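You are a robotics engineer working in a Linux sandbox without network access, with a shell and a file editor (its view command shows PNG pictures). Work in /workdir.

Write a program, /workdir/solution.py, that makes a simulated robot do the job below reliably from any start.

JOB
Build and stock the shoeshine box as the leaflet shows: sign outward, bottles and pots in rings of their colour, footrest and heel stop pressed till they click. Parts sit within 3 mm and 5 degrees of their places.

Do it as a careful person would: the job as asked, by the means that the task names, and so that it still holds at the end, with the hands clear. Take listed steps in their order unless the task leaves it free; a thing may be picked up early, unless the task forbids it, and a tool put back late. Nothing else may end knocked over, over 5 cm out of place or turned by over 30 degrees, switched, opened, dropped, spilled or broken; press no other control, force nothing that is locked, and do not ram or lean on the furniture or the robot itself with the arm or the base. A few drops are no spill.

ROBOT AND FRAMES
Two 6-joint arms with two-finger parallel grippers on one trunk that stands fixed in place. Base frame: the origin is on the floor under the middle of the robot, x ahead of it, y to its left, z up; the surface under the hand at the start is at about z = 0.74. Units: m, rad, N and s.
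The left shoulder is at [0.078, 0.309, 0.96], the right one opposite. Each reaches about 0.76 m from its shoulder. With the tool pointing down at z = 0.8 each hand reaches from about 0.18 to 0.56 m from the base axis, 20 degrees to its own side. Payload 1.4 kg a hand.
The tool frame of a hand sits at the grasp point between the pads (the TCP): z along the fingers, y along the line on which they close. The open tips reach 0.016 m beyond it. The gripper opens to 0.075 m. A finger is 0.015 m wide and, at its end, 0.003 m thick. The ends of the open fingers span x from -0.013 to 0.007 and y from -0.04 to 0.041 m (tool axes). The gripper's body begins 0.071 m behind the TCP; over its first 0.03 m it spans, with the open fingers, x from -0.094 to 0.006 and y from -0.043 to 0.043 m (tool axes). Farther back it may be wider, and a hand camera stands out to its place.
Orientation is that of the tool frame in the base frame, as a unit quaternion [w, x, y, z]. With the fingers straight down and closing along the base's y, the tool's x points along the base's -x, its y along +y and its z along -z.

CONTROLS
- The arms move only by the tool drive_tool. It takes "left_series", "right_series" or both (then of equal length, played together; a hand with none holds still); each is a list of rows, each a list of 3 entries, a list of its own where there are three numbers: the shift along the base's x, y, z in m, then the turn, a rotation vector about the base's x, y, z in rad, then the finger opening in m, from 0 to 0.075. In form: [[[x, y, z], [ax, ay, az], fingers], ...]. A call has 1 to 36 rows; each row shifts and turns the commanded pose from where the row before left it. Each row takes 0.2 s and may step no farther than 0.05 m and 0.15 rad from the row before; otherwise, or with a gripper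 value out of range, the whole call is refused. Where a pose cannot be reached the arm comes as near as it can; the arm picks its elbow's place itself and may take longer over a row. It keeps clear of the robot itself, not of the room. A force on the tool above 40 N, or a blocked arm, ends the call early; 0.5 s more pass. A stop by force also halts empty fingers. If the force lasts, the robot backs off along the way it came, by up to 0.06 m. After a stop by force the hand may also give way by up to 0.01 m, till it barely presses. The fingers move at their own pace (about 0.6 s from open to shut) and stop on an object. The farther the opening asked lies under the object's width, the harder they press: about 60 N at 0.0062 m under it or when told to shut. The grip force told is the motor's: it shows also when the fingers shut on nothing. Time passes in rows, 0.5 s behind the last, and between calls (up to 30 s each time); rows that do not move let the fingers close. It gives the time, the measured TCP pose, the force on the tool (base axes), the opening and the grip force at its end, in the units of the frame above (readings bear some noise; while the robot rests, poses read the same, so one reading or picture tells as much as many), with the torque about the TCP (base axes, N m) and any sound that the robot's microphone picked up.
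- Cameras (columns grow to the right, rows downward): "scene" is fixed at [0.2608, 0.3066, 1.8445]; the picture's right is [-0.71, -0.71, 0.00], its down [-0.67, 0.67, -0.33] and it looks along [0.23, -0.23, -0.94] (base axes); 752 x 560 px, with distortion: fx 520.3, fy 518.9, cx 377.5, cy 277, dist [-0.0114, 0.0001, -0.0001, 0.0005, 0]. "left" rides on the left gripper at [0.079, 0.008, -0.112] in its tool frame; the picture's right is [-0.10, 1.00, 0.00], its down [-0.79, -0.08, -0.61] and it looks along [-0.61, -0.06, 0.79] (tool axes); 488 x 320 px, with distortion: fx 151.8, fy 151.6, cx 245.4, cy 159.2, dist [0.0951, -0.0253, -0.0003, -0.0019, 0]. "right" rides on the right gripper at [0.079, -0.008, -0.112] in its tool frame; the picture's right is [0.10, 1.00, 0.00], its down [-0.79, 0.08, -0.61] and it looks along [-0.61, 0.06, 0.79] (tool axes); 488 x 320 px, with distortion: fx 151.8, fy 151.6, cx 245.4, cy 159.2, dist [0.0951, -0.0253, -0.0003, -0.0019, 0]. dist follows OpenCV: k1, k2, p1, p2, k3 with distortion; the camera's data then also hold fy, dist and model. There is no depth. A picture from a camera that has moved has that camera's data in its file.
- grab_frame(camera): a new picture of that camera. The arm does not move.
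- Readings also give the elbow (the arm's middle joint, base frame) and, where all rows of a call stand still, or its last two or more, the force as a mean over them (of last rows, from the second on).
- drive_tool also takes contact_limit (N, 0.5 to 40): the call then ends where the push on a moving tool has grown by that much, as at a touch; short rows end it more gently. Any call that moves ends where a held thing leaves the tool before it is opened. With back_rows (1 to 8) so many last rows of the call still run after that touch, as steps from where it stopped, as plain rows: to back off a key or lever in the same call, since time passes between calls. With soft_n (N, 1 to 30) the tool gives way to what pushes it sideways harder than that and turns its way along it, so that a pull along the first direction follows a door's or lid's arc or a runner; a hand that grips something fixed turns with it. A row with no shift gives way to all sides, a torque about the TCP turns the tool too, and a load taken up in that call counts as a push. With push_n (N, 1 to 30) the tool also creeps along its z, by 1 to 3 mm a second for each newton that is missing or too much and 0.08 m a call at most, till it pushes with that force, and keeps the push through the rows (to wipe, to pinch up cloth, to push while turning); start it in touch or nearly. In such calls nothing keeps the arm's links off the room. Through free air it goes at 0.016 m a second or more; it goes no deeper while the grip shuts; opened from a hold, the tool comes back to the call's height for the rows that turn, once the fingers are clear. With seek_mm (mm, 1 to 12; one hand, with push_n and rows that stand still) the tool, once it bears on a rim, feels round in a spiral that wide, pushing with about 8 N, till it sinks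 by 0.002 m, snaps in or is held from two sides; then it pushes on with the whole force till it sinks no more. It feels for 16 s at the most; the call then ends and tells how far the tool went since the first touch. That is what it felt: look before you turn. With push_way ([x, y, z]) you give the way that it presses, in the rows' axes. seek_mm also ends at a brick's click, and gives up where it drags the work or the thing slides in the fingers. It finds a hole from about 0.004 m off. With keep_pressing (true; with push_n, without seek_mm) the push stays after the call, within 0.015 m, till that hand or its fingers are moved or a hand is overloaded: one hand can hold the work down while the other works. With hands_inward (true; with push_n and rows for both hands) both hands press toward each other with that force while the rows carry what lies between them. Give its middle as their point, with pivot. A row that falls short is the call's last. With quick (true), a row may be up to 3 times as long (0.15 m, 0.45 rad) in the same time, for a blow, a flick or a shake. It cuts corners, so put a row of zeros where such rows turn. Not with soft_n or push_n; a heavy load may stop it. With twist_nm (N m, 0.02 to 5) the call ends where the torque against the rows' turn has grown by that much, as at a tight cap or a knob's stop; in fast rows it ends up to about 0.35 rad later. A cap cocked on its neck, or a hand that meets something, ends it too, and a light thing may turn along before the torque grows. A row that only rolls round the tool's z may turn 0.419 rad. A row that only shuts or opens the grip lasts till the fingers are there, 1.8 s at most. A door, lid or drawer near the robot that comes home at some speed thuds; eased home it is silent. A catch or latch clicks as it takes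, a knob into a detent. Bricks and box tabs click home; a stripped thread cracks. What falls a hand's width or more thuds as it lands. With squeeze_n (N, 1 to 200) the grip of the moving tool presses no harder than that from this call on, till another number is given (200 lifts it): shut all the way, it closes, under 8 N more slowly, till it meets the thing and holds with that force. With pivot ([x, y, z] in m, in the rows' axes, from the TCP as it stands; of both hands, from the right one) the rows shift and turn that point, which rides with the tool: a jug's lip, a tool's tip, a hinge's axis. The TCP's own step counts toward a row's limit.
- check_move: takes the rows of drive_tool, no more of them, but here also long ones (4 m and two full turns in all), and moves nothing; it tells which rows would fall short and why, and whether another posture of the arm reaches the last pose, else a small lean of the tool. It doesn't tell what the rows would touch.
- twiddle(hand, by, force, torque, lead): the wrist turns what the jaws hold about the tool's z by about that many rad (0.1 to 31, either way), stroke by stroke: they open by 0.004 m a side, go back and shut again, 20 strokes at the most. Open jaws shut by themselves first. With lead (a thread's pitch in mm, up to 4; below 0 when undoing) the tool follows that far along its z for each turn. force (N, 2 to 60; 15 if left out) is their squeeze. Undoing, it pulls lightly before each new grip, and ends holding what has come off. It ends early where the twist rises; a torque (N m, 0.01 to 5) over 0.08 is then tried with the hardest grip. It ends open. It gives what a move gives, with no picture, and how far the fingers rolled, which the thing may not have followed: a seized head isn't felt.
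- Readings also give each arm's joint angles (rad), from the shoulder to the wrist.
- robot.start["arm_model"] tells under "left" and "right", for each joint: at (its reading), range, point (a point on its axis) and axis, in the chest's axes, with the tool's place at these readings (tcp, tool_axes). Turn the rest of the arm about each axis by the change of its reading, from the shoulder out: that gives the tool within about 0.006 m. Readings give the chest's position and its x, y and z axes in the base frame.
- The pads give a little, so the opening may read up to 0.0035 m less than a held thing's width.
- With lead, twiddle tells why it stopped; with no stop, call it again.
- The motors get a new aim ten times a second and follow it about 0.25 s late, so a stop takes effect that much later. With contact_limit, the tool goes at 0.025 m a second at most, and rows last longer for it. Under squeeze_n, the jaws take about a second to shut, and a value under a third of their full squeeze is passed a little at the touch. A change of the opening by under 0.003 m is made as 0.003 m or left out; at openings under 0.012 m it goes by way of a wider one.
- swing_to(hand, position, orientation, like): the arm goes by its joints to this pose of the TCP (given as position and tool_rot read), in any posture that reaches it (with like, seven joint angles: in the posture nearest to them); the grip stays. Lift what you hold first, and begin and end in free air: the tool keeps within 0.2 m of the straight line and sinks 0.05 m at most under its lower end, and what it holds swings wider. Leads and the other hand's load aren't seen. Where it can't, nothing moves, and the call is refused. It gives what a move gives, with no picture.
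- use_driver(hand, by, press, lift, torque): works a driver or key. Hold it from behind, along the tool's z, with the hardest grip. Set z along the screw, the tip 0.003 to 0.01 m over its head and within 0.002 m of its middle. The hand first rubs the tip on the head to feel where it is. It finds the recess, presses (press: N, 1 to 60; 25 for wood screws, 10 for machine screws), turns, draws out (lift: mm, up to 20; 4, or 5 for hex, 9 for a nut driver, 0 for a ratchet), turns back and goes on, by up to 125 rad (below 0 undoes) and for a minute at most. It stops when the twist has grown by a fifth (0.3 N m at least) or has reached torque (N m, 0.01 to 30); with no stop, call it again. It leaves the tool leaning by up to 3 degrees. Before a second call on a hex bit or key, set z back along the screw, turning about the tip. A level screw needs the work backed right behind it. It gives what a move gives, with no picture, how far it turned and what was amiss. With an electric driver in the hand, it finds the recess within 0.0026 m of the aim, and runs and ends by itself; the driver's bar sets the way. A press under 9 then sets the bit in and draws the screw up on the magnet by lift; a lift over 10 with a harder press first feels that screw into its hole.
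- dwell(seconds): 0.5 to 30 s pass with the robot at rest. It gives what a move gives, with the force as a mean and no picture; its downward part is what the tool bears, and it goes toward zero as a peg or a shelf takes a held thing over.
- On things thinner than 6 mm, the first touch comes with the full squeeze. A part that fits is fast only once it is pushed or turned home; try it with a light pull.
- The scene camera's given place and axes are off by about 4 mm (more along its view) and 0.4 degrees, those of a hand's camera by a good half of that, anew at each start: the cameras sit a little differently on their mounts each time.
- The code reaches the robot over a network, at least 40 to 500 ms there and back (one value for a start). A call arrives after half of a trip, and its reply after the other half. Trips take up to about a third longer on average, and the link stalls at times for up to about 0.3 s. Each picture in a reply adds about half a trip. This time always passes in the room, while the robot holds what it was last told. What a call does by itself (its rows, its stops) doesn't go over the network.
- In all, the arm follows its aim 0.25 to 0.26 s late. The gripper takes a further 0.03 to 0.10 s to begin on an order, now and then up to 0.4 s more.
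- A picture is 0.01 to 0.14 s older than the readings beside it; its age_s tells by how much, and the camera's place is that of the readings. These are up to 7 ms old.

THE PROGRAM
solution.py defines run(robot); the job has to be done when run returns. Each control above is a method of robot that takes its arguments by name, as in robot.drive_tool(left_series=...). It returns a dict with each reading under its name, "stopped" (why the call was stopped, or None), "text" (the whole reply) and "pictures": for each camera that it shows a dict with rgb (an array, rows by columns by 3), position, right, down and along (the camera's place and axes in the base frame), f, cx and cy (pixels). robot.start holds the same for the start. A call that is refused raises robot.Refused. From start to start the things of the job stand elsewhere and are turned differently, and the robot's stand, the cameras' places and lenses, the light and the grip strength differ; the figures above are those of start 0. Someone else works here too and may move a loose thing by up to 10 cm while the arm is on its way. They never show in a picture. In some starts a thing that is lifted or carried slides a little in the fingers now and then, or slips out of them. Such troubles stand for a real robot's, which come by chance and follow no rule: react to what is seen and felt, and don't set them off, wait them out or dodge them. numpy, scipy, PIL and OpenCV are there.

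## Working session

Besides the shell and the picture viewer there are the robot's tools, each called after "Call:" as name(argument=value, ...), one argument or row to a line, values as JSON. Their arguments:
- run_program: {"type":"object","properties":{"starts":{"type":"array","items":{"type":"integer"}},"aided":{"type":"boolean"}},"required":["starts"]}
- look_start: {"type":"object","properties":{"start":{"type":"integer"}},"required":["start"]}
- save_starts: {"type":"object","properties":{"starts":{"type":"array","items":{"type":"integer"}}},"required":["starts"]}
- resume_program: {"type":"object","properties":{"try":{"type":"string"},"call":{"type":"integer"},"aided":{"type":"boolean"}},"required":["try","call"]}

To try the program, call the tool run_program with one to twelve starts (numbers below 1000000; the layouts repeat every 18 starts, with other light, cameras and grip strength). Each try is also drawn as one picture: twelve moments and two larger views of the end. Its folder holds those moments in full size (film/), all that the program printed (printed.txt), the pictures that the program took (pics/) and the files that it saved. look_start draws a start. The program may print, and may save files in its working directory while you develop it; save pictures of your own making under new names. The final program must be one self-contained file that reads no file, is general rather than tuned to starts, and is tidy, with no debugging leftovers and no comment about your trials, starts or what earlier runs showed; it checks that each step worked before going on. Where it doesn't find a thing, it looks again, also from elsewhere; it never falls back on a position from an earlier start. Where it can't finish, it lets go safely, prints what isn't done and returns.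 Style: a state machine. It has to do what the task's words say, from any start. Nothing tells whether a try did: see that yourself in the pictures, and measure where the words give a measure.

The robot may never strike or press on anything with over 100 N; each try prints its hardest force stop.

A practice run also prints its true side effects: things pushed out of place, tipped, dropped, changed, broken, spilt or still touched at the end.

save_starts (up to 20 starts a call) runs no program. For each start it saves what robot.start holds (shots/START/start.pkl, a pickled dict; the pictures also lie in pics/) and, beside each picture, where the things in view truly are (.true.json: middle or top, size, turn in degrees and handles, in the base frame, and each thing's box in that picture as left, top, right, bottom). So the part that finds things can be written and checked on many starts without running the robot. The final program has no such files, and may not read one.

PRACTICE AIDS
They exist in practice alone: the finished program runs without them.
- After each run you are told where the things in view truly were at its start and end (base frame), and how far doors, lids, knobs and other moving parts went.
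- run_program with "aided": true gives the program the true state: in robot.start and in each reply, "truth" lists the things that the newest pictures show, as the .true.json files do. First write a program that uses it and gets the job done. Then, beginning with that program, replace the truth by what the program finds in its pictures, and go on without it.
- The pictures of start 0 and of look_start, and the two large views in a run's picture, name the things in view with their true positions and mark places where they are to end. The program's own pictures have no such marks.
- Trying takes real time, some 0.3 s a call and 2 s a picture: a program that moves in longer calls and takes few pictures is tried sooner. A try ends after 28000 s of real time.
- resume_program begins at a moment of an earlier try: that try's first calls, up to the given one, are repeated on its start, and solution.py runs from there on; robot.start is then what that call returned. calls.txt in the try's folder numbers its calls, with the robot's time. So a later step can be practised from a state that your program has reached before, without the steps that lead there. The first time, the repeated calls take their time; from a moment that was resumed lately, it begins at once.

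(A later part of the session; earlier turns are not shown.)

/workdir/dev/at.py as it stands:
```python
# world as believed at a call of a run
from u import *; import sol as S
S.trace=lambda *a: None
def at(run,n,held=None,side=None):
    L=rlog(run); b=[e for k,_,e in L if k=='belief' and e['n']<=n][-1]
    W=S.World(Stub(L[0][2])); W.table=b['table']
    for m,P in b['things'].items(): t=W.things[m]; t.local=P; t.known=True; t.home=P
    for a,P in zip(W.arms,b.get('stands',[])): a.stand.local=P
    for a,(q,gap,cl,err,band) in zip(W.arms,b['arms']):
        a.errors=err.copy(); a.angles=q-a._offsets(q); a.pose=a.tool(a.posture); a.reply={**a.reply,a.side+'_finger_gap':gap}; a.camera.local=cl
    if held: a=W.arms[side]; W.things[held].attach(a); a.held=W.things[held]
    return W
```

```bash
cd /workdir && cat src/60_world*
```

```text
# ------------------------------------------------------------------------------- world

TABLE_AXES = (np.arange(0.15, 1.0, 0.005), np.arange(-0.75, 0.85, 0.005))
TABLE_POINTS = grid(*TABLE_AXES, [TABLE_Z])
ON_TABLE = spread((4, 4, 0.05), (0.02, 0.02, 3))
IN_HAND = spread((3, 0.2, 3), (0.3, 5, 0.7))
ANY_WAY = spread(3, 3)
KEPT_VIEWS = 13
MOVED = 20


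class Thing(Node):
    """A part or a fixture.  It hangs on the ground, on an arm or on the box."""

    def __init__(self, name, kind, ground):
        super().__init__(ground, np.eye(4), np.zeros((6, 6)))
        self.name, self.kind, self.shape = name, kind, kind.shape
        self.known = False
        self.misses = 0
        self.last_seen = 0
        self.home = self.pose
        self.hints = []

    @property
    def lost(self):
        return self.misses >= 2

    @property
    def middle(self):
        return apply(self.pose, self.shape.middle)[0]

    @property
    def top(self):
        return apply(self.pose, self.shape.corners)[:, 2].max()

    def nearest(self, place):
        """Of the poses that look the same as this one, the nearest to the thing's own."""
        turn, fold = inverse(place) @ self.pose, 2 * np.pi / self.kind.folds
        yaw = np.arctan2(turn[1, 0] - turn[0, 1], turn[0, 0] + turn[1, 1])
        return place @ turned(EZ, yaw if self.kind.folds == ROUND else round(yaw / fold) * fold)

    @property
    def slack(self):
        """How the thing may move on its parent if something pushes it."""
        return {Ground: ON_TABLE, Arm: IN_HAND, Thing: ANY_WAY}[type(self.parent)]


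class World:
    """All that is known of the places of the arms and the things."""

    def __init__(self, robot):
        self.robot, self.belief = robot, Belief()
        self.ground = Ground(self.belief)
        self.arms = [Arm(robot, side, self.ground) for side in ("left", "right")]
        self.scene_camera = Node(self.ground, camera_pose(robot.start["pictures"]["scene"]),
                                 spread(6, 0.4))
        mounts = [self.scene_camera] + [node for arm in self.arms
                                        for node in (arm.stand, arm.camera)]
        self.mounts = {node: (node.local, self.belief.covariance[node.slot, node.slot].copy())
                       for node in mounts}
        self.viewpoints = itertools.cycle([Node(self.ground, np.eye(4), ANY_WAY)
                                           for _ in range(KEPT_VIEWS)])
        self.views = collections.deque(maxlen=KEPT_VIEWS)
        self.greys = {}
        self.view_count = 0
        self.table = np.array([(axis[0], axis[-1]) for axis in TABLE_AXES]).T
        self.things = {name: Thing(name, kind, self.ground) for name, kind in catalogue().items()}

    def known(self, *but):
        return [thing for thing in self.things.values() if thing.known and thing not in but]

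    def family(self, thing):
        """A thing and all that has been put on it."""
        return [thing] + [other for other in self.known() if other.parent is thing]

    def bodies(self, *but):
        return [(thing.shape.solids, thing.pose) for thing in self.known(*but)]

    def look(self, arm=None):
        """Takes a picture with an arm's camera or the scene camera and learns from it."""
        name = arm.side if arm else "scene"
        newest = max((each.reply for each in self.arms), key=lambda reply: reply["time_s"])
        for each in self.arms:
            if each.reply is not newest:
                each.note(newest)
        view = self._add_view(self.robot.grab_frame(camera=name)["pictures"][name], arm)
        for each in self.arms:
            if each.held:
                self.belief.loosen(each.held, IN_HAND / 30 ** 2)
        for thing in self.known(self.things["leaflet"], self.things["battens"]):
            self.track(view, thing)
            fit = view.fits[thing]
            if fit and fit.good:
                thing.misses, thing.last_seen = 0, view.number
            elif fit and fit.shown > 0.5 and thing.parent is self.ground:
                thing.misses += thing.name not in ("rack", "block")
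        seen(self, view, arm) #DEV
        return view

    def wait(self, seconds):
        reply = self.robot.dwell(seconds=seconds)
        for arm in self.arms:
            arm.note(reply)

    def confirm(self, arm, thing):
        """Takes a look, and tells whether the thing is still where it is thought to be."""
        fit = self.look(arm).fits[thing]
        if fit and not fit.good:
            thing.misses += 2
        return not thing.lost

    def find_again(self, thing):
        """Searches the views that were taken since a thing was last seen."""
        views = [view for view in self.views if view.number > thing.last_seen][-5:]
        return thing.known and not thing.lost or bool(views) and self.search(thing, views)

    def forget(self):
        """Starts afresh, with nothing known of the things or of the arms' errors."""
        self.views.clear()
        for thing in self.things.values():
            thing.known = False
        for node, (local, doubt) in self.mounts.items():
            node.reset(node.parent, node.parent.pose @ local, doubt)
        for arm in self.arms:
            self.belief.loosen(arm, np.diag(ERROR_SPREADS.ravel() ** 2), keep=0.0)
            arm.correct(USUAL_ERRORS - arm.errors)

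    def agreement(self):
        """The share of the sightings in the kept views that bear the belief out."""
        return np.mean([True] + [fit.good and not fit.moved for view in self.views
                                 for fit in view.fits.values() if fit])

    def turn_round(self, thing):
        thing.local = thing.local @ turned(EZ, np.pi)

    def pin(self, thing, place, weights):
        """Takes in that a thing has to lie at this place on its parent."""
        information = weights.T @ weights
        self.belief.update(thing.against(thing.parent), information,
                           information @ twist_between(thing.pose, place))

    def take(self, arm, thing, tool, lean):
        """Hangs a thing on the arm whose fingers have just shut on it and squared it up."""
        thing.local = thing.local @ turned(EX, lean * DEG)
        self.belief.loosen(thing, spread((1.5, 1.5, 0.3), 1.5 + 0.3 * abs(lean)))
        off = twist_between(thing.pose @ tool, arm.pose)
        axes = both(arm.pose[:3, :3].T)[[1, 3, 5]]
        information = np.diag([0.4 * MM, 0.25 * DEG, 0.6 * DEG] ** np.array(-2.0))
        pads = arm.pose[:3, 3]
        self.belief.update(axes @ (thing.jacobian(pads) - arm.jacobian(pads)), information,
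                           information @ axes @ off)
        self.look(arm)
        thing.attach(arm)
        self.belief.loosen(thing, spread(0.3, (0.2, 0.7, 0.5)))
        arm.held = thing

    def jolt(self, arm):
        """Takes in that a touch may have swung what the arm holds about the pads."""
        swing = np.r_[np.cross(EY, arm.held.local[:3, 3]), EY] * 2.5 * DEG
        self.belief.loosen(arm.held, np.outer(swing, swing))

    def leave(self, arm, parent):
        thing, arm.held = arm.held, None
        thing.attach(parent)
        self.belief.loosen(thing, spread((0.7, 0.7, 1.5), 1.5))

    def write_off(self, thing):
        thing.known, thing.misses = False, 0

    def lose(self, arm):
        thing = arm.held
        self.leave(arm, self.ground)
        self.write_off(thing)
        thing.last_seen = self.view_count

    def _add_view(self, picture, arm):
        camera, viewpoint = arm.camera if arm else self.scene_camera, next(self.viewpoints)
        second_order = np.trace(self.belief.doubt(camera.against(self.ground))[3:, 3:])
        viewpoint.reset(camera, camera.pose, spread(300 * second_order, second_order / 2 / DEG))
        viewpoint.attach(self.ground)
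        self.view_count += 1
        view = View(picture, viewpoint, self.view_count)
        view.riders = [(solids, inverse(camera.pose) @ place) for each in self.arms
                       for solids, place in each.bodies(with_camera=each is not arm)]
        pixels = grid(*[np.arange(4, size, 6) for size in view.size])
        spots = view.on_level(pixels, TABLE_Z)[:, :2]
        bare = ((spots > (0.24, -0.46)) & (spots < (0.68, 0.6))).all(axis=1)
        bare &= ~view.at(view.cover(view.robot_bodies + self.bodies(), 3), pixels)
        self.greys[arm] = view.balance(pixels[bare], self.greys.get(arm))
        self.views.append(view)
        return view

    def track(self, view, thing):
        """Improves a thing's pose from a view, if it shows there."""
        shape, pixel = thing.shape, view.pixel_size(thing.middle)
        jacobian = thing.against(view.viewpoint)
        doubt = self.belief.doubt(jacobian) + spread(0.05, 0.02)
        axes = both(thing.parent.pose[:3, :3])
        slack = axes @ thing.slack @ axes.T
        fit = view.fits[thing] = view.examine(shape, thing.pose, self.bodies(thing), doubt, slack)
        if not (fit and fit.good):
            return
        ray = unit(thing.middle - view.pose[:3, 3])
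        floor = spread(0.1 + 0.15 * pixel / MM, 0.15 * pixel / shape.radius / DEG)
        floor[:3, :3] += np.outer(ray, ray) * (0.3 * pixel ** 2 * view.focal[0] / shape.radius) ** 2
        damping = np.linalg.inv(np.eye(6) + fit.information @ (floor + 0.005 * doubt))
        information, pull = damping @ fit.information, damping @ fit.pull
        gains = [pull @ np.linalg.solve(information + np.linalg.inv(prior), pull)
                 for prior in (doubt, doubt + slack)]
        fit.gain = gains[1] - gains[0] #DEV
        fit.moved = gains[1] - gains[0] > MOVED
        if not fit.sure and (gains[0] > 16 or np.trace(doubt[:3, :3]) > (2 * pixel) ** 2):
            return
        if fit.moved:
            self.belief.loosen(thing, thing.slack)
        self.belief.update(jacobian, information, pull)

    @staticmethod
    def _votes(sights, colour, height):
        """For each spot over the table, how many views show the colour and how many see it."""
        total, count = 0.0, 0
        for view, taken in sights:
            pixels = view.project(TABLE_POINTS + height * EZ)
            open_to_see = view.contains(pixels) & ~view.at(taken, pixels)
            total = total + open_to_see * view.at(view.like(colour), pixels)
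            count = count + open_to_see
        return np.reshape([total, count], [2, *map(len, TABLE_AXES)])

    def over_table(self, points, border=0.0):
        flat = points[..., :2]
        return ((flat > self.table[0] + border) & (flat < self.table[1] - border)).all(axis=-1)

    def find_table(self):
        """The table top reaches as far as the views show it grey."""
        total, count = self._votes(self._sights(None, self.views), TABLE, 0)
        votes = np.clip(total - 0.4 * count, -1, 1)
        for _, axis in itertools.product(range(2), (1, 0)):
            across = TABLE_AXES[1 - axis]
            inside = (across > self.table[0, 1 - axis]) & (across < self.table[1, 1 - axis])
            running = np.cumsum(votes.compress(inside, 1 - axis).sum(axis=1 - axis))
            gains = np.triu(running - running[:, None])
            ends = np.unravel_index(np.argmax(gains), gains.shape)
            self.table[:, axis] = TABLE_AXES[axis][list(ends)]

    def _likely_spots(self, sights, shape, rest, count):
        """The spots over the table that show most of the shape's main colour."""
        colour = np.argmax(np.bincount(shape.patches["colour"], shape.patches["area"]))
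        own = apply(rest, shape.patches["point"][shape.patches["colour"] == colour])
        total, seen = self._votes(sights, colour, np.quantile(own[:, 2], 0.6))
        heat = total / (seen + 0.4) * self.over_table(TABLE_POINTS).reshape(total.shape)
        width = 0.3 * np.ptp(own[:, :2], axis=0).min() / 0.005
        heat = (cv2.GaussianBlur(heat, (0, 0), width)
                - 0.6 * cv2.GaussianBlur(heat, (0, 0), 3 * width)).ravel()
        for _ in range(count):
            spot = TABLE_POINTS[np.argmax(heat)]
            heat[norm(TABLE_POINTS - spot) < 0.8 * shape.radius] = -1
            yield spot

    def _candidates(self, kind, rest, sights):
        """Scored poses in which a thing of this kind may rest on the table."""
        shape = kind.shape
        middle = apply(rest, shape.middle)[0]
        narrow, wide = np.sort(np.ptp(apply(rest, shape.corners)[:, :2], axis=0))
        folds = kind.folds if rest[2, 2] > 0.99 else 1
        angle = np.clip(0.7 * narrow / wide, 0.17, 0.3) * (folds < ROUND)
        starts = [turned(EZ, yaw) @ shifted(rest, -middle * (1, 1, 0))
                  for yaw in np.arange(0, 2 * np.pi / folds, angle or 1)]
        step = 0.004 + 0.04 * wide
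        for spot in self._likely_spots(sights, shape, rest, 4):
            centre = spot + middle[2] * EZ
            clear = [(view, taken) for view, taken in sights
                     if view.contains(view.project(centre), 8)
                     and not view.at(taken, view.project(centre))]
            clear = sorted(clear, key=lambda sight: sight[0].pixel_size(centre))[:4]
            if not clear:
                continue
            place = best_place(clear, shape, shifted(starts, spot),
                               grid(*[np.arange(-4, 5) * step] * 2, [0]))[1]
            score, place = climb(clear, shape, place, step / 2, angle / 2)
            yield score, place
            if folds == 1:
                centre = apply(place, shape.middle)[0]
                yield score, pose(centre) @ turned(EZ, np.pi) @ pose(-centre) @ place

    def _sights(self, thing, views):
        return [(view, view.cover(view.robot_bodies + self.bodies(*self.family(thing)), 1))
                for view in views]

    def _merit(self, thing, place, views):
        """How well a pose is borne out by the nearest views, each taken by itself."""
        merits = []
        for view in sorted(views, key=lambda view: view.pixel_size(place[:3, 3])):
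            doubt = self.belief.doubt(view.viewpoint.jacobian(place[:3, 3])) + spread(0.2, 0.1)
            fit = view.examine(thing.shape, place, self.bodies(thing), doubt, ON_TABLE)
            merits += [(fit.merit * fit.shown, fit.shown)] if fit else []
            if len(merits) == 5:
                break
        total, weight = np.sum([(0, 0.1), *merits], axis=0)
        return total / weight

    def search(self, thing, views):
        """Looks for a thing where it was headed and all over the table; tells if it was found."""
        sights, found = self._sights(thing, views), [(0.0, None)]
        found += [(self._merit(thing, place, views) + 0.1, place) for place in thing.hints]
        for rank, rest in enumerate(thing.kind.rests):
            found += [(self._merit(thing, place, views) + 0.3 * score - 0.15 * bool(rank), place)
                      for score, place in self._candidates(thing.kind, rest, sights)
                      if score > 0.25]
            merit, place = max(found, key=lambda each: each[0])
            if merit > 0.85:
                break
        if merit < 0.6:
            return False
        thing.scores = [merit]+sorted([m for m,p in found[1:] if norm(twist_between(p,place)*(1,1,1,.02,.02,.02*(thing.kind.folds==1)))>0.02])[::-1] #DEV
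        unsure = max(np.trace(self.belief.doubt(view.viewpoint.jacobian(place[:3, 3])[:3]))
                     for view in views) ** 0.5 / MM + 4
        if thing.name == "frame" and thing.last_seen:
            place = thing.nearest(place)
        thing.reset(self.ground, place, spread((unsure, unsure, 0.2), (0.1, 0.1, 6)))
        thing.known, thing.misses, thing.last_seen = True, 0, self.view_count
        trace("found", thing.name, thing.scores[:2], place[:3, 3], place[2, 2]) #DEV
        for view in sorted(views, key=lambda view: view.pixel_size(thing.middle)):
            self.track(view, thing)
        thing.home = thing.pose
        return True

    def find_leaflet(self):
        """The leaflet leans somewhere at the back and faces the robot."""
        leaflet = self.things["leaflet"]
        sights = self._sights(leaflet, self.views)
        starts = [pose((0.7, 0.1, TABLE_Z)) @ turned(EZ, yaw * DEG) @ leaflet.kind.rests[0]
                  for yaw in range(-110, -69, 10)]
        shifts = grid(np.arange(-0.14, 0.15, 0.02), np.arange(-0.4, 0.41, 0.04), [0])
        place = best_place(sights, leaflet.shape, starts, shifts)[1]
        for _ in range(3):
            place = climb(sights, leaflet.shape, place, 0.01, 5 * DEG)[1]
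        leaflet.reset(self.ground, place, ANY_WAY)
        leaflet.known = True

    def evidence(self, thing, points, normal, colour):
        """How much these points on a face of a thing show a colour, and in how many pixels."""
        total, pixels = 0.0, 1e-6
        area = np.prod(np.sort(np.ptp(points, axis=0))[1:])
        world_points = apply(thing.pose, points)
        for view in self.views:
            facing = max(0, unit(view.eye(thing.pose) - points.mean(axis=0)) @ normal - 0.15)
            seen = view.shows(points, thing.shape, thing.pose,
                              view.robot_bodies + self.bodies(thing))
            weight = seen * facing * area / len(points) / view.pixel_size(world_points) ** 2
            total += weight @ view.at(view.like(COLOUR_NAMES.index(colour)),
                                      view.project(world_points))
            pixels += weight.sum()
        return total / pixels, pixels

    def _put_beside(self, name, other, offset):
        thing = self.things[name]
        thing.reset(other, other.pose @ pose(np.array(offset) * MM), spread((1, 1, 0.3), 0.4))
        thing.attach(self.ground)
        thing.known = True

    def _unpack_rack(self):
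        """Tells the sign panel by its lettering, and takes the panels one by one from here on."""
        rack = self.things["full rack"]
        lettering = grid(np.linspace(-60, 60, 25), [-43], np.linspace(20, 38, 4)) * MM
        this_side, other_side = (self.evidence(rack, lettering * (1, sign, 1), -sign * EY, "sign")
                                 for sign in (1, -1))
        if (other_side[0] - 0.2) * other_side[1] > (this_side[0] - 0.2) * this_side[1]:
            self.turn_round(rack)
        rack.ev=this_side,other_side #DEV
        for name, offset in {"rack": (0, 0, 0), **RACK_SLOTS}.items():
            self._put_beside(name, rack, offset)
        rack.known = False

    def find_all(self):
        """Looks in the kept views for all that is not known, and tells what is still missing."""
        things, views = self.things, list(self.views)
        for name, thing in things.items():
            if thing.known or name in ("battens", "rack", *RACK_SLOTS):
                continue
            if name == "leaflet":
                self.find_leaflet()
                self.find_table()
            elif name == "full rack":
                if not things["rack"].known and self.search(thing, views):
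                    self._unpack_rack()
            elif self.search(thing, views) and name == "deck":
                self._put_beside("battens", thing, (0, 0, -16))
        return [name for name in ("frame", *(step.name for step in STEPS))
                if not things[name].known]
```

```bash
cd /workdir && cat src/55_kinds* src/80_pilot*
```

```text
# ------------------------------------------------------------------------------- parts

ROUND = 24
GRASP = np.dtype([("tool", float, (4, 4)), ("width", float), ("cost", float)])


def pinches(point, width, pitches, yaws=(0,), cost=0.0, pad=3, turn=np.eye(3)):
    """Grasps that put the spot of the pads which lies `pad` mm beyond the TCP on a point."""
    return [(pose(np.array(point) * MM, turn) @ hand_pose((0, 0, 0), yaw * DEG, pitch * DEG)
             @ pose(-pad * MM * EZ), width * MM, cost) for yaw in yaws for pitch in pitches]


class Kind:
    """What the parts of one sort share.  Turned by 1 / folds of a turn, a part is the same."""

    def __init__(self, shape, folds, weight=0.0, grasps=(), rests=((0, 0, 0),), height=0):
        self.shape, self.folds, self.weight = shape, folds, weight
        self.grasps = np.array(list(grasps), GRASP)
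        self.symmetries = np.array([turned(EZ, 2 * np.pi * i / folds) for i in range(folds)])
        turns = [turned(np.array(rest), DEG) for rest in rests]
        self.rests = [shifted(turn, (height * MM - apply(turn, shape.corners)[:, 2].min()) * EZ)
                      for turn in turns]


def round_kind(shape, weight, *grips):
    """Each grip is given as (height, width, spot of the pads, cost)."""
    grasps = [grasp for height, width, pad, cost in grips for grasp in
              pinches((0, 0, height), width, range(-120, 121, 10), cost=cost, pad=pad)]
    return Kind(shape, ROUND, weight, grasps, [(0, 0, 0), (0, 90, 0)])


def panel_kind(name):
    """A panel is best held so that one of its ends lies under the hand's camera."""
    offsets = ({0: 0.0, 20: 0.3, -15: 0.3, -27: 0.6, -37: 1.0} if "end" in name
               else {42: 0.0, 62: 0.6, 10: 2.0})
    grasps = [grasp for offset, cost in offsets.items() for sign, yaw in ((-1, 0), (1, 180))
              for grasp in pinches((sign * offset, 0, 32), 6, range(-30, 51, 10), [yaw], cost)]
    return Kind(panel_shape(name), 1 if "sign" in name else 2, 0.3, grasps)


def frame_kind():
    """The frame is only ever slid over the table, by one of its posts."""
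    return Kind(frame_shape(), 2, 0.0, [grasp for x in (-118, 118) for grasp in
                                        pinches((x, -70, 42), 24, range(-20, 31, 10), (0, 180))])


def heel_stop_kind():
    """Held by its ends it can be stood up; held by its back and its pin it can be shifted."""
    grasps = (pinches((0, 0, PIN_LENGTH + 8), 40, range(-140, 141, 5), pad=13.3)
              + pinches((0, 0, 12), 24, range(40, 141, 10), (0, 180), 1.5, 13.3,
                        rot(90 * DEG * EX)))
    return Kind(heel_stop_shape(), 2, 0.1, grasps, [(0, 90, 0), (0, 180, 0)])


def deck_kind():
    """The fingers reach into two of the wells."""
    grasps = []
    for colour, cost in (("white", 0.0), ("black", 3.0)):
        pot, bottle = np.array(POT_WELLS["red"]), np.array(BOTTLE_WELLS[colour])
        across = unit(pot - bottle)
        rims = np.array([pot - 18.5 * across, bottle + 13 * across])
        yaw = np.arctan2(-across[0], across[1]) / DEG
        grasps += pinches((*rims.mean(axis=0), 4), norm(rims[0] - rims[1]), range(-20, 46, 5),
                          [yaw, yaw + 180], cost, pad=6)
    return Kind(deck_shape(), 1, 1.6, grasps, height=16)


def bar_kind(shape, folds, weight, height, *grips, **options):
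    """Each grip is given as (place along the part, width, cost)."""
    grasps = [grasp for x, width, cost in grips for grasp in
              pinches((x, 0, height), width, range(-30, 51, 10), (0, 180), cost, pad=8)]
    return Kind(shape, folds, weight, grasps, **options)


def catalogue():
    """All things, in the order in which they are looked for."""
    end_panel = panel_kind("end panel")
    pillar = round_kind(pillar_shape(), 0.2, (56, 24, 3, 0), (60, 24, 10, 0.7))
    dauber = round_kind(dauber_shape(), 0.2, (84, 16, 3, 0), (48, 25, 10, 0.7))
    return {
        "frame": frame_kind(),
        "deck": deck_kind(),
        "battens": Kind(battens_shape(), 2),
        "full rack": Kind(rack_shape(RACK_SLOTS), 1),
        "rack": Kind(rack_shape(), 2),
        **{name: end_panel if "end" in name else panel_kind(name) for name in RACK_SLOTS},
        "leaflet": Kind(leaflet_shape(), 1, rests=[(60, 0, 0)]),
        "footrest": bar_kind(footrest_shape(), 1, 1.2, 12, (0, 52, 0), (-25, 50, 1), (25, 54, 1)),
        **{colour + " pot": round_kind(pot_shape(colour), 0.6, (67, 40, 3, 0), (66, 40, 10, 1),
                                       (50, 40, 3, 1)) for colour in POT_WELLS},
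        "brush": bar_kind(brush_shape(), 2, 0.4, 23, (0, 31, 0), (-15, 31, 0.2), (15, 31, 0.2),
                          (-28, 31, 0.6), (28, 31, 0.6)),
        **{colour + " bottle": round_kind(bottle_shape(colour), 0.5, (90, 22, 3, 0),
                                          (62, 30, 9, 0.3)) for colour in BOTTLE_WELLS},
        "pillar 1": pillar, "pillar 2": pillar, "dauber 1": dauber, "dauber 2": dauber,
        "block": Kind(block_shape(), 2),
        "heel stop": heel_stop_kind()}


@dataclasses.dataclass(frozen=True)
class Step:
    """A part's picture in the leaflet, its seat, and how far it slides down to it, in mm."""

    number: int
    name: str
    place: tuple
    depth: float
    guide: str = "frame"
    yaw: float = 0.0
    clicks: bool = False

    @property
    def seat(self):
        return pose(np.array(self.place) * MM) @ turned(EZ, self.yaw * DEG)


WELL_DEPTH = DECK_TOP - BASE_TOP
STEPS = [
    Step(2, "sign panel", (0, -70, BASE_TOP), 42),
    Step(2, "long panel", (0, 70, BASE_TOP), 42),
    Step(3, "end panel 1", (-118, 0, BASE_TOP), 42, yaw=90),
    Step(3, "end panel 2", (118, 0, BASE_TOP), 42, yaw=90),
    Step(4, "deck", (0, 0, POST_TOP), ROD_TOP - POST_TOP),
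    *[Step(5, colour + " pot", (*well, BASE_TOP), WELL_DEPTH, "deck")
      for colour, well in POT_WELLS.items()],
    *[Step(6, colour + " bottle", (*well, BASE_TOP), WELL_DEPTH, "deck")
      for colour, well in BOTTLE_WELLS.items()],
    Step(7, "dauber 1", (*DAUBER_WELLS[0], BASE_TOP), WELL_DEPTH, "deck"),
    Step(7, "dauber 2", (*DAUBER_WELLS[1], BASE_TOP), WELL_DEPTH, "deck"),
    Step(8, "brush", (0, 0, DECK_TOP - RECESS_DEPTH), RECESS_DEPTH, "deck"),
    Step(9, "pillar 1", (-ROD_X, 0, DECK_TOP), ROD_TOP - DECK_TOP),
    Step(9, "pillar 2", (ROD_X, 0, DECK_TOP), ROD_TOP - DECK_TOP),
    Step(10, "footrest", (0, 0, DECK_TOP + 70), ROD_TOP - DECK_TOP - 70, clicks=True),
    Step(11, "heel stop", (HEEL_HOLE_X, 0, DECK_TOP + 88 - PIN_LENGTH), PIN_LENGTH, "footrest",
         clicks=True),
]


# ------------------------------------------------------------------------------ moving

TRAVEL_SPEED, RISING_SPEED, SINKING_SPEED = 0.2, 0.09, 0.06
HEADROOM = 16 * MM
ARMS_APART = 30 * MM
TUCKED_UP = np.array([0, -0.3, -0.2, -1.1, 0, 0])
# Postures as (swing toward the other arm in degrees, reach, pitch in degrees).
PARKED = {"left": (-35, 0.22, 5), "right": (0, 0.22, 5)}
LOOKOUTS = {"right": [(55, 0.39, 8), (30, 0.25, 0), (15, 0.46, 15), (0, 0.39, 6)],
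            "left": [(-10, 0.27, 0), (-10, 0.43, 10), (30, 0.46, 15), (38, 0.33, 0)]}


def high_posture(arm, swing, reach, pitch):
    swing = -arm.sign * swing * DEG
    place = arm.stand.local[:3, 3] + (reach * np.cos(swing), reach * np.sin(swing), 0.02)
    return np.clip(arm.solve(hand_pose(place, swing, pitch * DEG)), JOINT_LOW, JOINT_HIGH)


def paced(arm, postures, speed):
    """The way through these postures, resampled to one posture for each row."""
    steps = np.maximum(norm(np.diff(arm.tool(postures)[:, :3, 3], axis=0)) / (ROW_TIME * speed),
                       norm(np.diff(postures, axis=0)) / 0.14)
    way = np.r_[0, np.cumsum(steps)]
    rows = np.linspace(0, way[-1], int(np.ceil(way[-1] - 1e-3)) + 1)[1:]
    return np.transpose([np.interp(rows, way, angles) for angles in postures.T])


class Pilot:
    """Takes the arms from posture to posture, clear of the things and of each other."""

    def __init__(self, world):
        self.world = world

    def other(self, arm):
        return self.world.arms[arm is self.world.arms[0]]

    @staticmethod
    def _cloud(arm, postures):
        points = arm.points(postures, arm.gap)
        if arm.held:
            load = apply(arm.tool(postures) @ arm.held.local, arm.held.shape.skin)
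            points = np.concatenate([points, load], -2)
        return points

    def meets_other(self, arm, postures, bay=None):
        """For each posture, whether it comes too close to the other arm, as it is or in a bay."""
        other = self.other(arm)
        tree = KDTree(self._cloud(other, other.posture if bay is None else bay)[::3])
        distances = tree.query(self._cloud(arm, postures)[:, ::5],
                               distance_upper_bound=ARMS_APART)[0]
        return np.isfinite(distances).any(axis=1)

    def _lifts(self, arm, line, relief, level):
        """How far each posture has to be raised to pass over the obstacles, or None."""
        lifts = np.zeros(len(line))
        for _ in range(5):
            raised = arm.raised(line, lifts)
            lacking = relief.depth(self._cloud(arm, raised), level).max(axis=1) + HEADROOM
            if lacking.max() < 3 * MM:
                return lifts if arm.self_clearance(raised[1:-1]).min() > 0.075 else None
            lifts = maximum_filter1d(np.clip(lifts + np.maximum(lacking, 0), 0, 0.3), 3)
            lifts = np.minimum(np.maximum.accumulate(lifts),
                               np.maximum.accumulate(lifts[::-1])[::-1])
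        return None

    def _routes(self, arm, goal, relief):
        """Yields the rows of ways straight up, across and straight down to a posture."""
        start = np.clip(arm.posture, JOINT_LOW, JOINT_HIGH)
        middle = (start + goal) / 2
        vias = (middle, np.r_[start[0], goal[1:]], np.r_[goal[0], start[1:]],
                np.r_[high_posture(arm, 15, 0.33, 10)[:5], middle[5]])
        for level, via in itertools.product((5, 4, 3, 2), vias):
            line = paced(arm, np.array([start, via, goal]), TRAVEL_SPEED / 2)
            line = np.vstack([start, start, line, goal])
            lifts = self._lifts(arm, line, relief, level)
            if lifts is not None:
                up, down = (arm.raised(np.tile(end, (12, 1)), np.linspace(0, lift, 12))
                            for end, lift in ((start, lifts[0]), (goal, lifts[-1])))
                yield np.vstack([start, paced(arm, up, RISING_SPEED),
                                 paced(arm, arm.raised(line, lifts), TRAVEL_SPEED),
                                 paced(arm, down[::-1], SINKING_SPEED)])

    def _route(self, arm, goal, relief, choices):
        """Of the first few ways, the one that meets the other arm least, or None."""
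        return min(itertools.islice(self._routes(arm, goal, relief), choices), default=None,
                   key=lambda path: self.meets_other(arm, path).sum())

    def make_room(self, arm, postures):
        other = self.other(arm)
        bays = (other.posture, high_posture(other, *PARKED[other.side]))
        self._withdraw(other, next((bay for bay in bays
                                    if not self.meets_other(arm, postures, bay).any()), TUCKED_UP))

    def travel(self, arm, goal, insist=True):
        path = self._route(arm, goal, Relief(self.world, arm.held), 1 if insist else 3)
        if path is None:
            raise Mishap(f"there is no free way for the {arm.side} arm")
        if insist:
            self.make_room(arm, path)
        arm.follow(path)

    def _withdraw(self, arm, bay):
        if norm(bay - arm.posture) > 0.1:
            self.travel(arm, bay, insist=False)

    def park(self, arm):
        self._withdraw(arm, high_posture(arm, *PARKED[arm.side]))

    def glide(self, arm, goal, speed=SINKING_SPEED, free=True):
        """Goes straight to a tool pose nearby."""
        path = np.clip(arm.line(goal, speed), JOINT_LOW, JOINT_HIGH)
        self.make_room(arm, path[-1:])
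        arm.follow(path, free)

    def let_down(self, arm):
        """Lowers what the arm holds onto whatever lies under it, and opens the fingers."""
        relief = Relief(self.world, arm.held)
        drop = min(relief.depth(self._cloud(arm, arm.posture), 0).max(), 0)
        self.glide(arm, shifted(arm.pose, drop * EZ), free=False)
        arm.set_fingers(widest_opening(arm, relief), rows=3)

    def look_around(self, arm, shift=0):
        """Yields views of the table from high up, swung by shift degrees."""
        for swing, reach, pitch in LOOKOUTS[arm.side]:
            self.travel(arm, high_posture(arm, swing + shift, reach, pitch))
            yield self.world.look(arm)
        self.park(arm)
        yield self.world.look(arm)

    def _vantages(self, arm, target, worth, relief):
        """Free postures whose camera points at the target, the most promising first."""
        aims = grid(np.arange(-180, 180, 15), np.arange(-10, 61, 10), (-35, 0, 35), (4, 18),
                    (0.15, 0.19, 0.24, 0.3, 0.38))
        yaw, pitch, aside, ahead = aims[:, :4].T * DEG
        tools = np.tile(np.eye(4), (len(aims), 1, 1))
        tools[:, :3, :3] = rot(np.outer(yaw, EZ)) @ rot(np.outer(-pitch, EY)) @ FINGERS_DOWN[:3, :3]
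        rays = unit(np.c_[-np.tan(ahead), np.tan(aside), np.ones(len(aims))]) * aims[:, 4:]
        tools[:, :3, 3] = target - apply(tools, (arm.camera.local[:3, 3] + rays)[:, None])[:, 0]
        postures = arm.solve(tools)
        eyes = (tools @ arm.camera.local)[:, :3, 3]
        value = (worth(eyes) * (arm.leeway(postures) > 0.08) * (arm.self_clearance(postures) > 0.09)
                 / (1 + 0.06 * norm(postures - arm.posture) + 0.1 * abs(aside)))
        order = np.argsort(-value)[:np.count_nonzero(value > 0)]
        for first in range(0, len(order), 400):
            best = order[first:first + 400]
            depth = relief.depth(arm.points(postures[best], arm.gap)).max(axis=1)
            best = best[(depth < -HEADROOM) & ~self.meets_other(arm, postures[best])]
            yield from zip(value[best], eyes[best], postures[best])

    def watch(self, arms, thing, points, worth):
        """Brings one of the arms to where its camera sees these points of a thing best."""
        relief, points = Relief(self.world), apply(thing.pose, points)
        options = []
        for arm in arms:
            bodies = self.world.bodies() + self.other(arm).bodies()
            vantages = self._vantages(arm, points.mean(axis=0), worth, relief)
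            for value, eye, posture in itertools.islice(vantages, 80):
                seen = in_sight(eye, points + 4 * MM * unit(eye - points), bodies, 0)
                options.append((value * seen.mean(), arm, posture))
        for value, arm, posture in sorted(options, key=lambda option: -option[0])[:12]:
            path = self._route(arm, posture, relief, 3)
            if value > 0 and path is not None and not self.meets_other(arm, path)[2:].any():
                trace("watch", arm.side, thing.name, posture, value) #DEV
                arm.follow(path)
                return self.world.look(arm)
        return None
```

```bash
cd /workdir; cat dev/jm.py; cat dev/lo.py; cat dev/t.sh; cat dev/sm.py
```

```text
# joint motions of each drive call, and the held part's ends against their seats
from u import *; import sol as S
L=rlog(sys.argv[1]); name=sys.argv[2]; a,b=[int(x) for x in sys.argv[3:5]]
r=Stub(L[0][2]); g=S.Ground(S.Belief()); A={h:S.Arm(r,h,g) for h in('left','right')}
k=0; I=lambda x:str(np.rint(np.asarray(x)*1e3).astype(int)); half=0.065 if 'end' in name else 0.113; F0=None; last=None
for n,kw,e in L[1:]:
    if n in('drive_tool','grab_frame','dwell','swing_to'): k+=1
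    if n=='belief' and a<=k<=b:
        F=e['things']['frame']; F0=F if F0 is None else F0; P=S.inverse(F)@e['things'][name]; E=S.apply(P,np.array([(half,0,0),(-half,0,0)]))*1e3-(0,0,54)
        last='   %d ends %s %s lean %.1f frame %s'%(k,np.round(E[0],1),np.round(E[1],1),np.degrees(P[2,1]),np.round(S.twist_between(F0,F)[[0,1,5]]*(1e3,1e3,57),1))
    if n=='drive_tool':
        if last: print(last); last=None
        for h,arm in A.items():
            if h+'_series' in kw:
                C=[arm.command]
                for row in kw[h+'_series']: C.append(S.nudged(C[-1],np.r_[row[0],row[1]]))
                q0=arm.angles; arm.reply=e; arm.angles=arm._read_angles()
                arm.command=arm._read_tool() if e['stopped'] else C[-1]; Q=arm.as_read.solve(np.array(C))
                if a<=k<=b: print(k,len(C)-1,'peak',I(Q[-2]-q0),'ptp',I(np.ptp(Q[2:],axis=0)),'got',I(arm.angles-q0))
# held part against its seat, and the nearest body to the hand
from at import *
from sol import *
run,name=sys.argv[1:3]; a,b=map(int,sys.argv[3:5]); L=rlog(run); W=World(Stub(L[0][2])); C={n:t.shape for n,t in W.things.items()}
for n,kw,e in L:
    if n=='op' and e['name']=='take': side=e['args'][0][1]
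    if n=='grab_frame': T=e.get('truth',[])
    if n=='belief' and a<=e['n']<=b and e['side']==side:
        i=side=='right'; arm=W.arms[i]; q,gap,cl=e['arms'][i][:3]; H=e['cam']@inverse(cl); P=e['things'][name]
        st=min([s for s in STEPS if s.name[:6]==name[:6] and s.name[-4:-2]==name[-4:-2]],key=lambda s:norm((e['things']['frame']@s.seat-P)[:2,3]))
        G=e['things'][st.guide]@inverse(next((s.seat for s in STEPS if s.name==st.guide),np.eye(4)))@st.seat
        pts=apply(H,arm.hand_skin+np.outer(arm.hand_sides*gap/2,EY))
        d,m=min((min((apply(inverse(Q),pts)@s.planes[:,:3].T+s.planes[:,3]).max(1).min() for s in C[m].solids),m) for m,Q in e['things'].items() if m!=name)
        t=min(T,key=lambda t:norm(t['centre']-apply(P,C[name].middle)[0]),default=None)
        print(e['n'],np.round((P-G)[:3,3]*1e3,1),'tilt',np.round(P[:2,2]*57,1),'near %s %.1f'%(m,d*1e3),t and (t['tilt'],np.round((apply(P,C[name].middle)[0]-t['centre'])*1e3,0).tolist()))
# t.sh RUN a b [pattern] [width]
awk -v a=$2 -v b=$3 '$1>=a && $1<=b' /workdir/runs/$1/trace.txt | grep -v '==' | grep -E "${4:-.}" | sed -E 's/ sd\[[^]]*\]//; s/ [0-9]+s / /; s/([0-9]\.[0-9])[0-9]([] ])/\1\2/g' | cut -c1-${5:-130}
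# compact summary of traces
import sys,re,glob
args=sys.argv[1:]; short='-s' in args; args=[a for a in args if a!='-s']
for run in [r.split('/')[-1] for a in args for r in sorted(glob.glob(f'/workdir/runs/{a}' if '_' in a else f'/workdir/runs/{a}_*'))]:
    out=[]
    for l in open(f'/workdir/runs/{run}/trace.txt'):
        n,t,rest=l.rstrip('\n').split(' ',2); w=rest.split()
        if w[0]=='==':
            if w[1] in('FIND','SET_ASIDE','FINISH','PASS'): out.append(f'{w[1]}@{n}')
        elif w[0]=='hop': out.append(f'\n{n} {" ".join(rest.split("[")[0].split()[4:])}: {w[1][0].upper()}{"" if w[2]=="True" else "relay"}({float(w[3]):.0f},{float(w[-1]):.0f}d)')
        elif w[0]=='align': out.append('a') if not re.fullmatch('a+',out[-1]) else out.__setitem__(-1,out[-1]+'a')
        elif w[0]=='entered': out.append(f'e{float(w[1]):.0f}')
        elif w[0]=='seated': out.append(f's{float(w[1]):.0f}')
        elif w[0]=='watch': out.append('W')
        elif w[0]=='check':
            a,b=[sum(float(x)**2 for x in g.split())**.5 for g in re.findall(r'\[(.*?)\]',rest)[:2]]; out.append('c%.1f/%.0f'%(a,b)+(' t'+w[-1] if w[-2]=='tilt' and w[-1]!='0' else ''))
        elif w[0]=='press': out.append(f'P{w[1]}{"!"*(w[2]=="True")}')
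        elif w[0]=='text' and ('stopped' in rest or 'snap' in rest): pass
        elif w[0]=='label' and not 0.05<float(w[1])<0.2 or w[0]=='survey' and w[1]=='[]' and float(w[2])>.93: pass
        elif w[0]=='note' and w[1]=='review': out.append('review %.2f'%max(map(float,re.findall(r'[\d.]+',rest))))
        elif w[0] in('mishap','text','CHEAT','label','survey','note'): out.append(f'<{n} {re.sub("mishap |stopped in |text ","",rest.strip())[:60]}>')
    print('##',run,n,t,open(f'/workdir/runs/{run}/printed.txt').read().strip().replace('\n',' | ')[-230:])
    lines=' '.join(out).split('\n')
    if short: lines=[l for l in lines if re.search('<|@|relay|P[0-9]| t[3-9]| t[0-9][0-9]|c[3-9]|c2.[4-9]|c[0-9][0-9]|/[4-9]',l) or l.count(' e')>(4 if 'panel' in l else 2)]
    print('\n'.join(l[:330] for l in lines if l.strip()))
```

```bash
cd /workdir/dev && export OMP_NUM_THREADS=1 OPENBLAS_NUM_THREADS=1 && python3 sm.py 020_start9 | cut -c1-220
```

```text
## 020_start9 999 1754s The box is built and stocked. | calls 1000 real 2123 cpu 312
W 
24 sign panel: L(2,20d) W aaaa e-0 a e2 aaaaa e4 e2 aaaaa e5 e4 s2 s2 c1.2/1 
125 long panel: L(1,-0d) W aa e6 e5 s2 s0 c0.7/1 
165 end panel 2: L(7,50d) W aaa e6 e2 aaa e6 e4 s4 s0 c0.8/1 FIND@225 
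228 frame: Lrelay(1,-0d) <243 note drag [-2.0 -10.0] 2.70> <245 note drag [1.7 1.8] -0.92> 
248 footrest: Rrelay(18,40d) s3 s1 
267 end panel 1: L(3,-10d) W aaaa e7 e6 s1 s0 c0.5/1 
311 deck: L(1,20d) W aaaaa e1 aa e7 s41 s5 s1 c1.0/0 
371 red pot: R(1,10d) aaa e7 s2 s0 c1.0/0 
406 black pot: R(0,10d) aa e5 s5 s0 c0.1/0 
430 brown pot: R(1,40d) aa e8 s3 s0 c0.4/0 
452 brown bottle: R(0,20d) aaa e9 s1 s-0 c0.5/0 
480 black bottle: L(0,20d) aaa e3 s11 s6 s6 <511 note jam 3.37> s4 <517 note jam 0.11> s1 W c1.8/1 
528 black bottle: L(1,30d) s1 W c1.1/0 
551 white bottle: L(0,20d) aaa e9 s2 s1 c1.6/1 
577 dauber 1: L(0,10d) aaaaa e7 s33 s33 <606 note jam 33.95> s33 <614 note jam 33.76> s33 aaa e5 s1 s-1 c1.0/0 t2 
637 dauber 2: R(4,50d) aaaa e3 s12 s9 s9 <665 note jam 8.02> s9 <669 note jam 7.32> s8 aaa e2 W aa e6 s8 s6 <702 note jam 5.43> s0 c2.1/0 
714 brush: R(3,10d) W aaa e5 s-1 c2.2/1 
740 pillar 1: R(1,20d) aa e7 s35 s4 s0 c1.2/0 
765 pillar 2: R(2,40d) aaaa e9 s32 s4 s0 c0.6/0 
793 footrest: R(3,-10d) W aaaaa e7 s4 P14 P22 P30! c1.6/1 
834 heel stop: Rrelay(11,-90d) s3 s3 <856 note jam 2.25> s2 
861 heel stop: L(2,55d) W aaaa e7 s2 P14 P22 P30! c1.1/3 W W review 10.50 
906 brown pot: R(4,60d) FIND@909 
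910 brown pot: L(5,60d) s0 c1.8/1 
931 dauber 1: L(9,-0d) s-5 W c2.8/2 t2 
953 dauber 1: L(8,-0d) s1 W c1.5/1 W W review 6.00 
981 brown pot: R(7,50d) FIND@984 
985 brown pot: R(6,40d) s0 c0.5/0 FINISH@999
```

```bash
cd /workdir/dev && export OMP_NUM_THREADS=1 OPENBLAS_NUM_THREADS=1 && ./t.sh 020_start9 495 527 . 150; python3 jm.py 020_start9 "black bottle" 495 522 | grep -v ends; python3 lo.py 020_start9 "black bottle" 495 522
```

```text
495 align [1.4 -8.1 -5.8] [-0.7 -1.0 -0.0] 17.4 fit 0.8 err[-0.2 -0.4 0.2] tilt 0
497 align [-0.3 -1.8 -0.5] [-0.2 -0.0 -0.0] 3.5 fit 0.8 err[-0.3 -0.2 -0.0] tilt 1
499 align [-0.0 0.5 -0.7] [-0.0 0.0 -0.0] 0.8 fit 0.8 err[0.3 -0.4 0.1] tilt 1
501 entered 2.7 2.7 fit 0.8 err[-0.1 -0.1 -0.3] tilt 0
501 straighten [0.5 -0.1 -0.0] [-0.2 -0.2 0.0] 0.5 fit 0.8 err[-0.1 -0.1 -0.3] tilt 0
503 seated 11.0 fit 0.8 err[-0.0 0.0 -0.6] tilt 1
503 straighten [0.0 1.0 -0.0] [0.1 0.2 0.0] 0.7 fit 0.8 err[-0.0 0.0 -0.6] tilt 1
505    view left black bottle 0.88/0.28/0.63
505 seated 6.5 fit 0.8 err[-0.0 0.1 -0.1] tilt 1
505 straighten [1.0 -0.6 0.0] [-0.2 -0.2 -0.0] 1.8 fit 0.8 err[-0.0 0.1 -0.1] tilt 1
507    view left black bottle 0.79/0.28/0.63
507 straighten [0.1 -0.8 0.0] [-0.4 0.2 -0.0] 1.4 fit 0.7 err[-0.4 0.2 -0.1] tilt 1
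509    view left black bottle 0.80/0.31/0.63
509 seated 5.9 fit 0.8 err[0.3 -0.5 -0.8] tilt 1
511    view left black bottle 0.78/0.32/0.63, pillar 1 0.44/0.69/0.72
511 note jam 3.37
511 straighten [1.9 -2.2 0.0] [-0.5 0.0 -0.0] 4.1 fit 0.7 err[0.0 1.0 -0.3] tilt 1
513    view left black bottle 0.76/0.28/0.63
513 straighten [-0.5 -0.2 -0.5] [0.4 0.4 -0.0] 1.1 fit 0.7 err[0.2 0.8 -0.8] tilt 2
515    view left black bottle 0.78/0.33/0.63
515 seated 3.7 fit 0.7 err[0.1 -0.1 -0.0] tilt 2
517    view left black bottle 0.79/0.32/0.58
517 note jam 0.11
517 straighten [0.7 -0.9 0.0] [0.3 0.4 0.0] 1.8 fit 0.7 err[-0.9 0.1 -0.6] tilt 1
519    view left black bottle 0.78/0.31/0.58
519 straighten [-0.9 -1.1 -0.3] [0.2 0.9 0.0] 2.4 fit 0.7 err[-0.7 0.2 -0.2] tilt 2
521    view left black bottle 0.83/0.28/0.58
523    view left black bottle 0.74/0.26/0.58
523 seated 0.5 fit 0.7 err[-0.7 0.0 -0.2] tilt 2
526    view left black bottle 0.77/0.35/0.60
526 watch left black bottle [-0.7 1.1 -0.9 -0.2 0.8 1.4] 1.79
496 11 peak [-14 -58  59 -88  -3  -5] ptp [10 33 44 51  0  0] got [ -9 -16  54 -60   1   1]
498 10 peak [  2 -10 -13   1 -47 -80] ptp [ 0  0  0  0 21 47] got [  1   0  -1   1 -26 -59]
500 8 peak [  2  53 -13   1  -2  -5] ptp [ 0 33  0  0  0  0] got [ 3 17  0  1 -1  0]
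502 11 peak [   3   32  151 -185  -24   -5] ptp [  0  75 116 130  20   0] got [   1   -1  147 -157   -2    0]
504 6 peak [ 10  35  14 -42 -23 -23] ptp [ 6 33 19 28 20 17] got [  1   5  10 -16   1  -6]
506 10 peak [  2 -10 -13   1 -39 -79] ptp [ 0  0  0  0 20 46] got [  0  -1   0   1 -14 -59]
508 7 peak [  2  41 -13   1  -2  -5] ptp [ 0 33  0  0  0  0] got [0 2 0 0 0 0]
510 6 peak [ 2 28 10 30  0 -4] ptp [ 0 37 22 29  2  1] got [ 0  0  9  0  1 -1]
512 14 peak [  16  -10  -13    1  -71 -129] ptp [ 7  0  0  0 43 95] got [   8   -1    0    0  -49 -107]
514 7 peak [  2  36 -13   1  -2  -5] ptp [ 0 33  0  0  0  0] got [0 0 1 0 1 1]
516 6 peak [ 2 27 10 30  3 -5] ptp [ 0 37 22 29  5  0] got [ 0  0 13 -6  0  0]
518 8 peak [  2 -10 -13   1 -33 -55] ptp [ 0  0  0  0 20 22] got [  0  -2   2  -1  -6 -35]
520 6 peak [  2 -10 -13   1 -28  -5] ptp [ 0  0  0  0 20  0] got [-2  0 -2  0  1  2]
522 6 peak [  2  29 -13   1  -2  -5] ptp [ 0 33  0  0  0  0] got [ 0  0  1 -1  0  0]
495 [ 0.2  7.  60.8] tilt [ 0.6 -0.4] near brown bottle 51.7 (0, [-1.0, 1.0, 1.0])
497 [ 1.9  0.7 55.5] tilt [-0.5  0.1] near brown bottle 44.4 (1, [-1.0, 1.0, 0.0])
499 [ 1.6 -1.6 55.7] tilt [-0.6  0.3] near brown bottle 44.2 (1, [-0.0, 1.0, 1.0])
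501 [-0.5  0.1 47.2] tilt [ 0.3 -0.3] near brown bottle 39.3 (0, [-1.0, 1.0, 0.0])
503 [-0.  -1.  10.9] tilt [-0.2  0.1] near brown bottle 19.9 (1, [-1.0, 1.0, -0.0])
505 [ 1.1 -0.8  6.4] tilt [-0.4  0.1] near brown bottle 18.9 (1, [-1.0, 1.0, 0.0])
507 [ 2.1 -0.6  6.4] tilt [-0.8 -0.1] near brown bottle 19.6 (1, [-1.0, 1.0, 0.0])
509 [ 1.7 -0.4  5.7] tilt [-0.7 -0.1] near brown bottle 19.8 (1, [-0.0, 0.0, -0.0])
511 [-0.8  1.4  3.2] tilt [-0.3 -0.4] near brown bottle 20.6 (1, [-0.0, 1.0, 0.0])
513 [ 1.7 -0.5  3.7] tilt [-0.8  0.5] near brown bottle 21.0 (2, [-0.0, 1.0, -0.0])
515 [ 1.6 -0.4  3.5] tilt [-0.7  0.5] near brown bottle 20.8 (2, [-0.0, -0.0, 0.0])
517 [-0.8  1.  -0. ] tilt [-0.4  0.3] near brown bottle 22.5 (1, [-0.0, 0.0, -0.0])
519 [0.9 1.1 0.3] tilt [-0.9  0.2] near brown bottle 22.5 (2, [-0.0, 0.0, 0.0])
521 [0.9 0.8 0.4] tilt [-1.   0.2] near brown bottle 22.1 (2, [-0.0, -0.0, 0.0])
```

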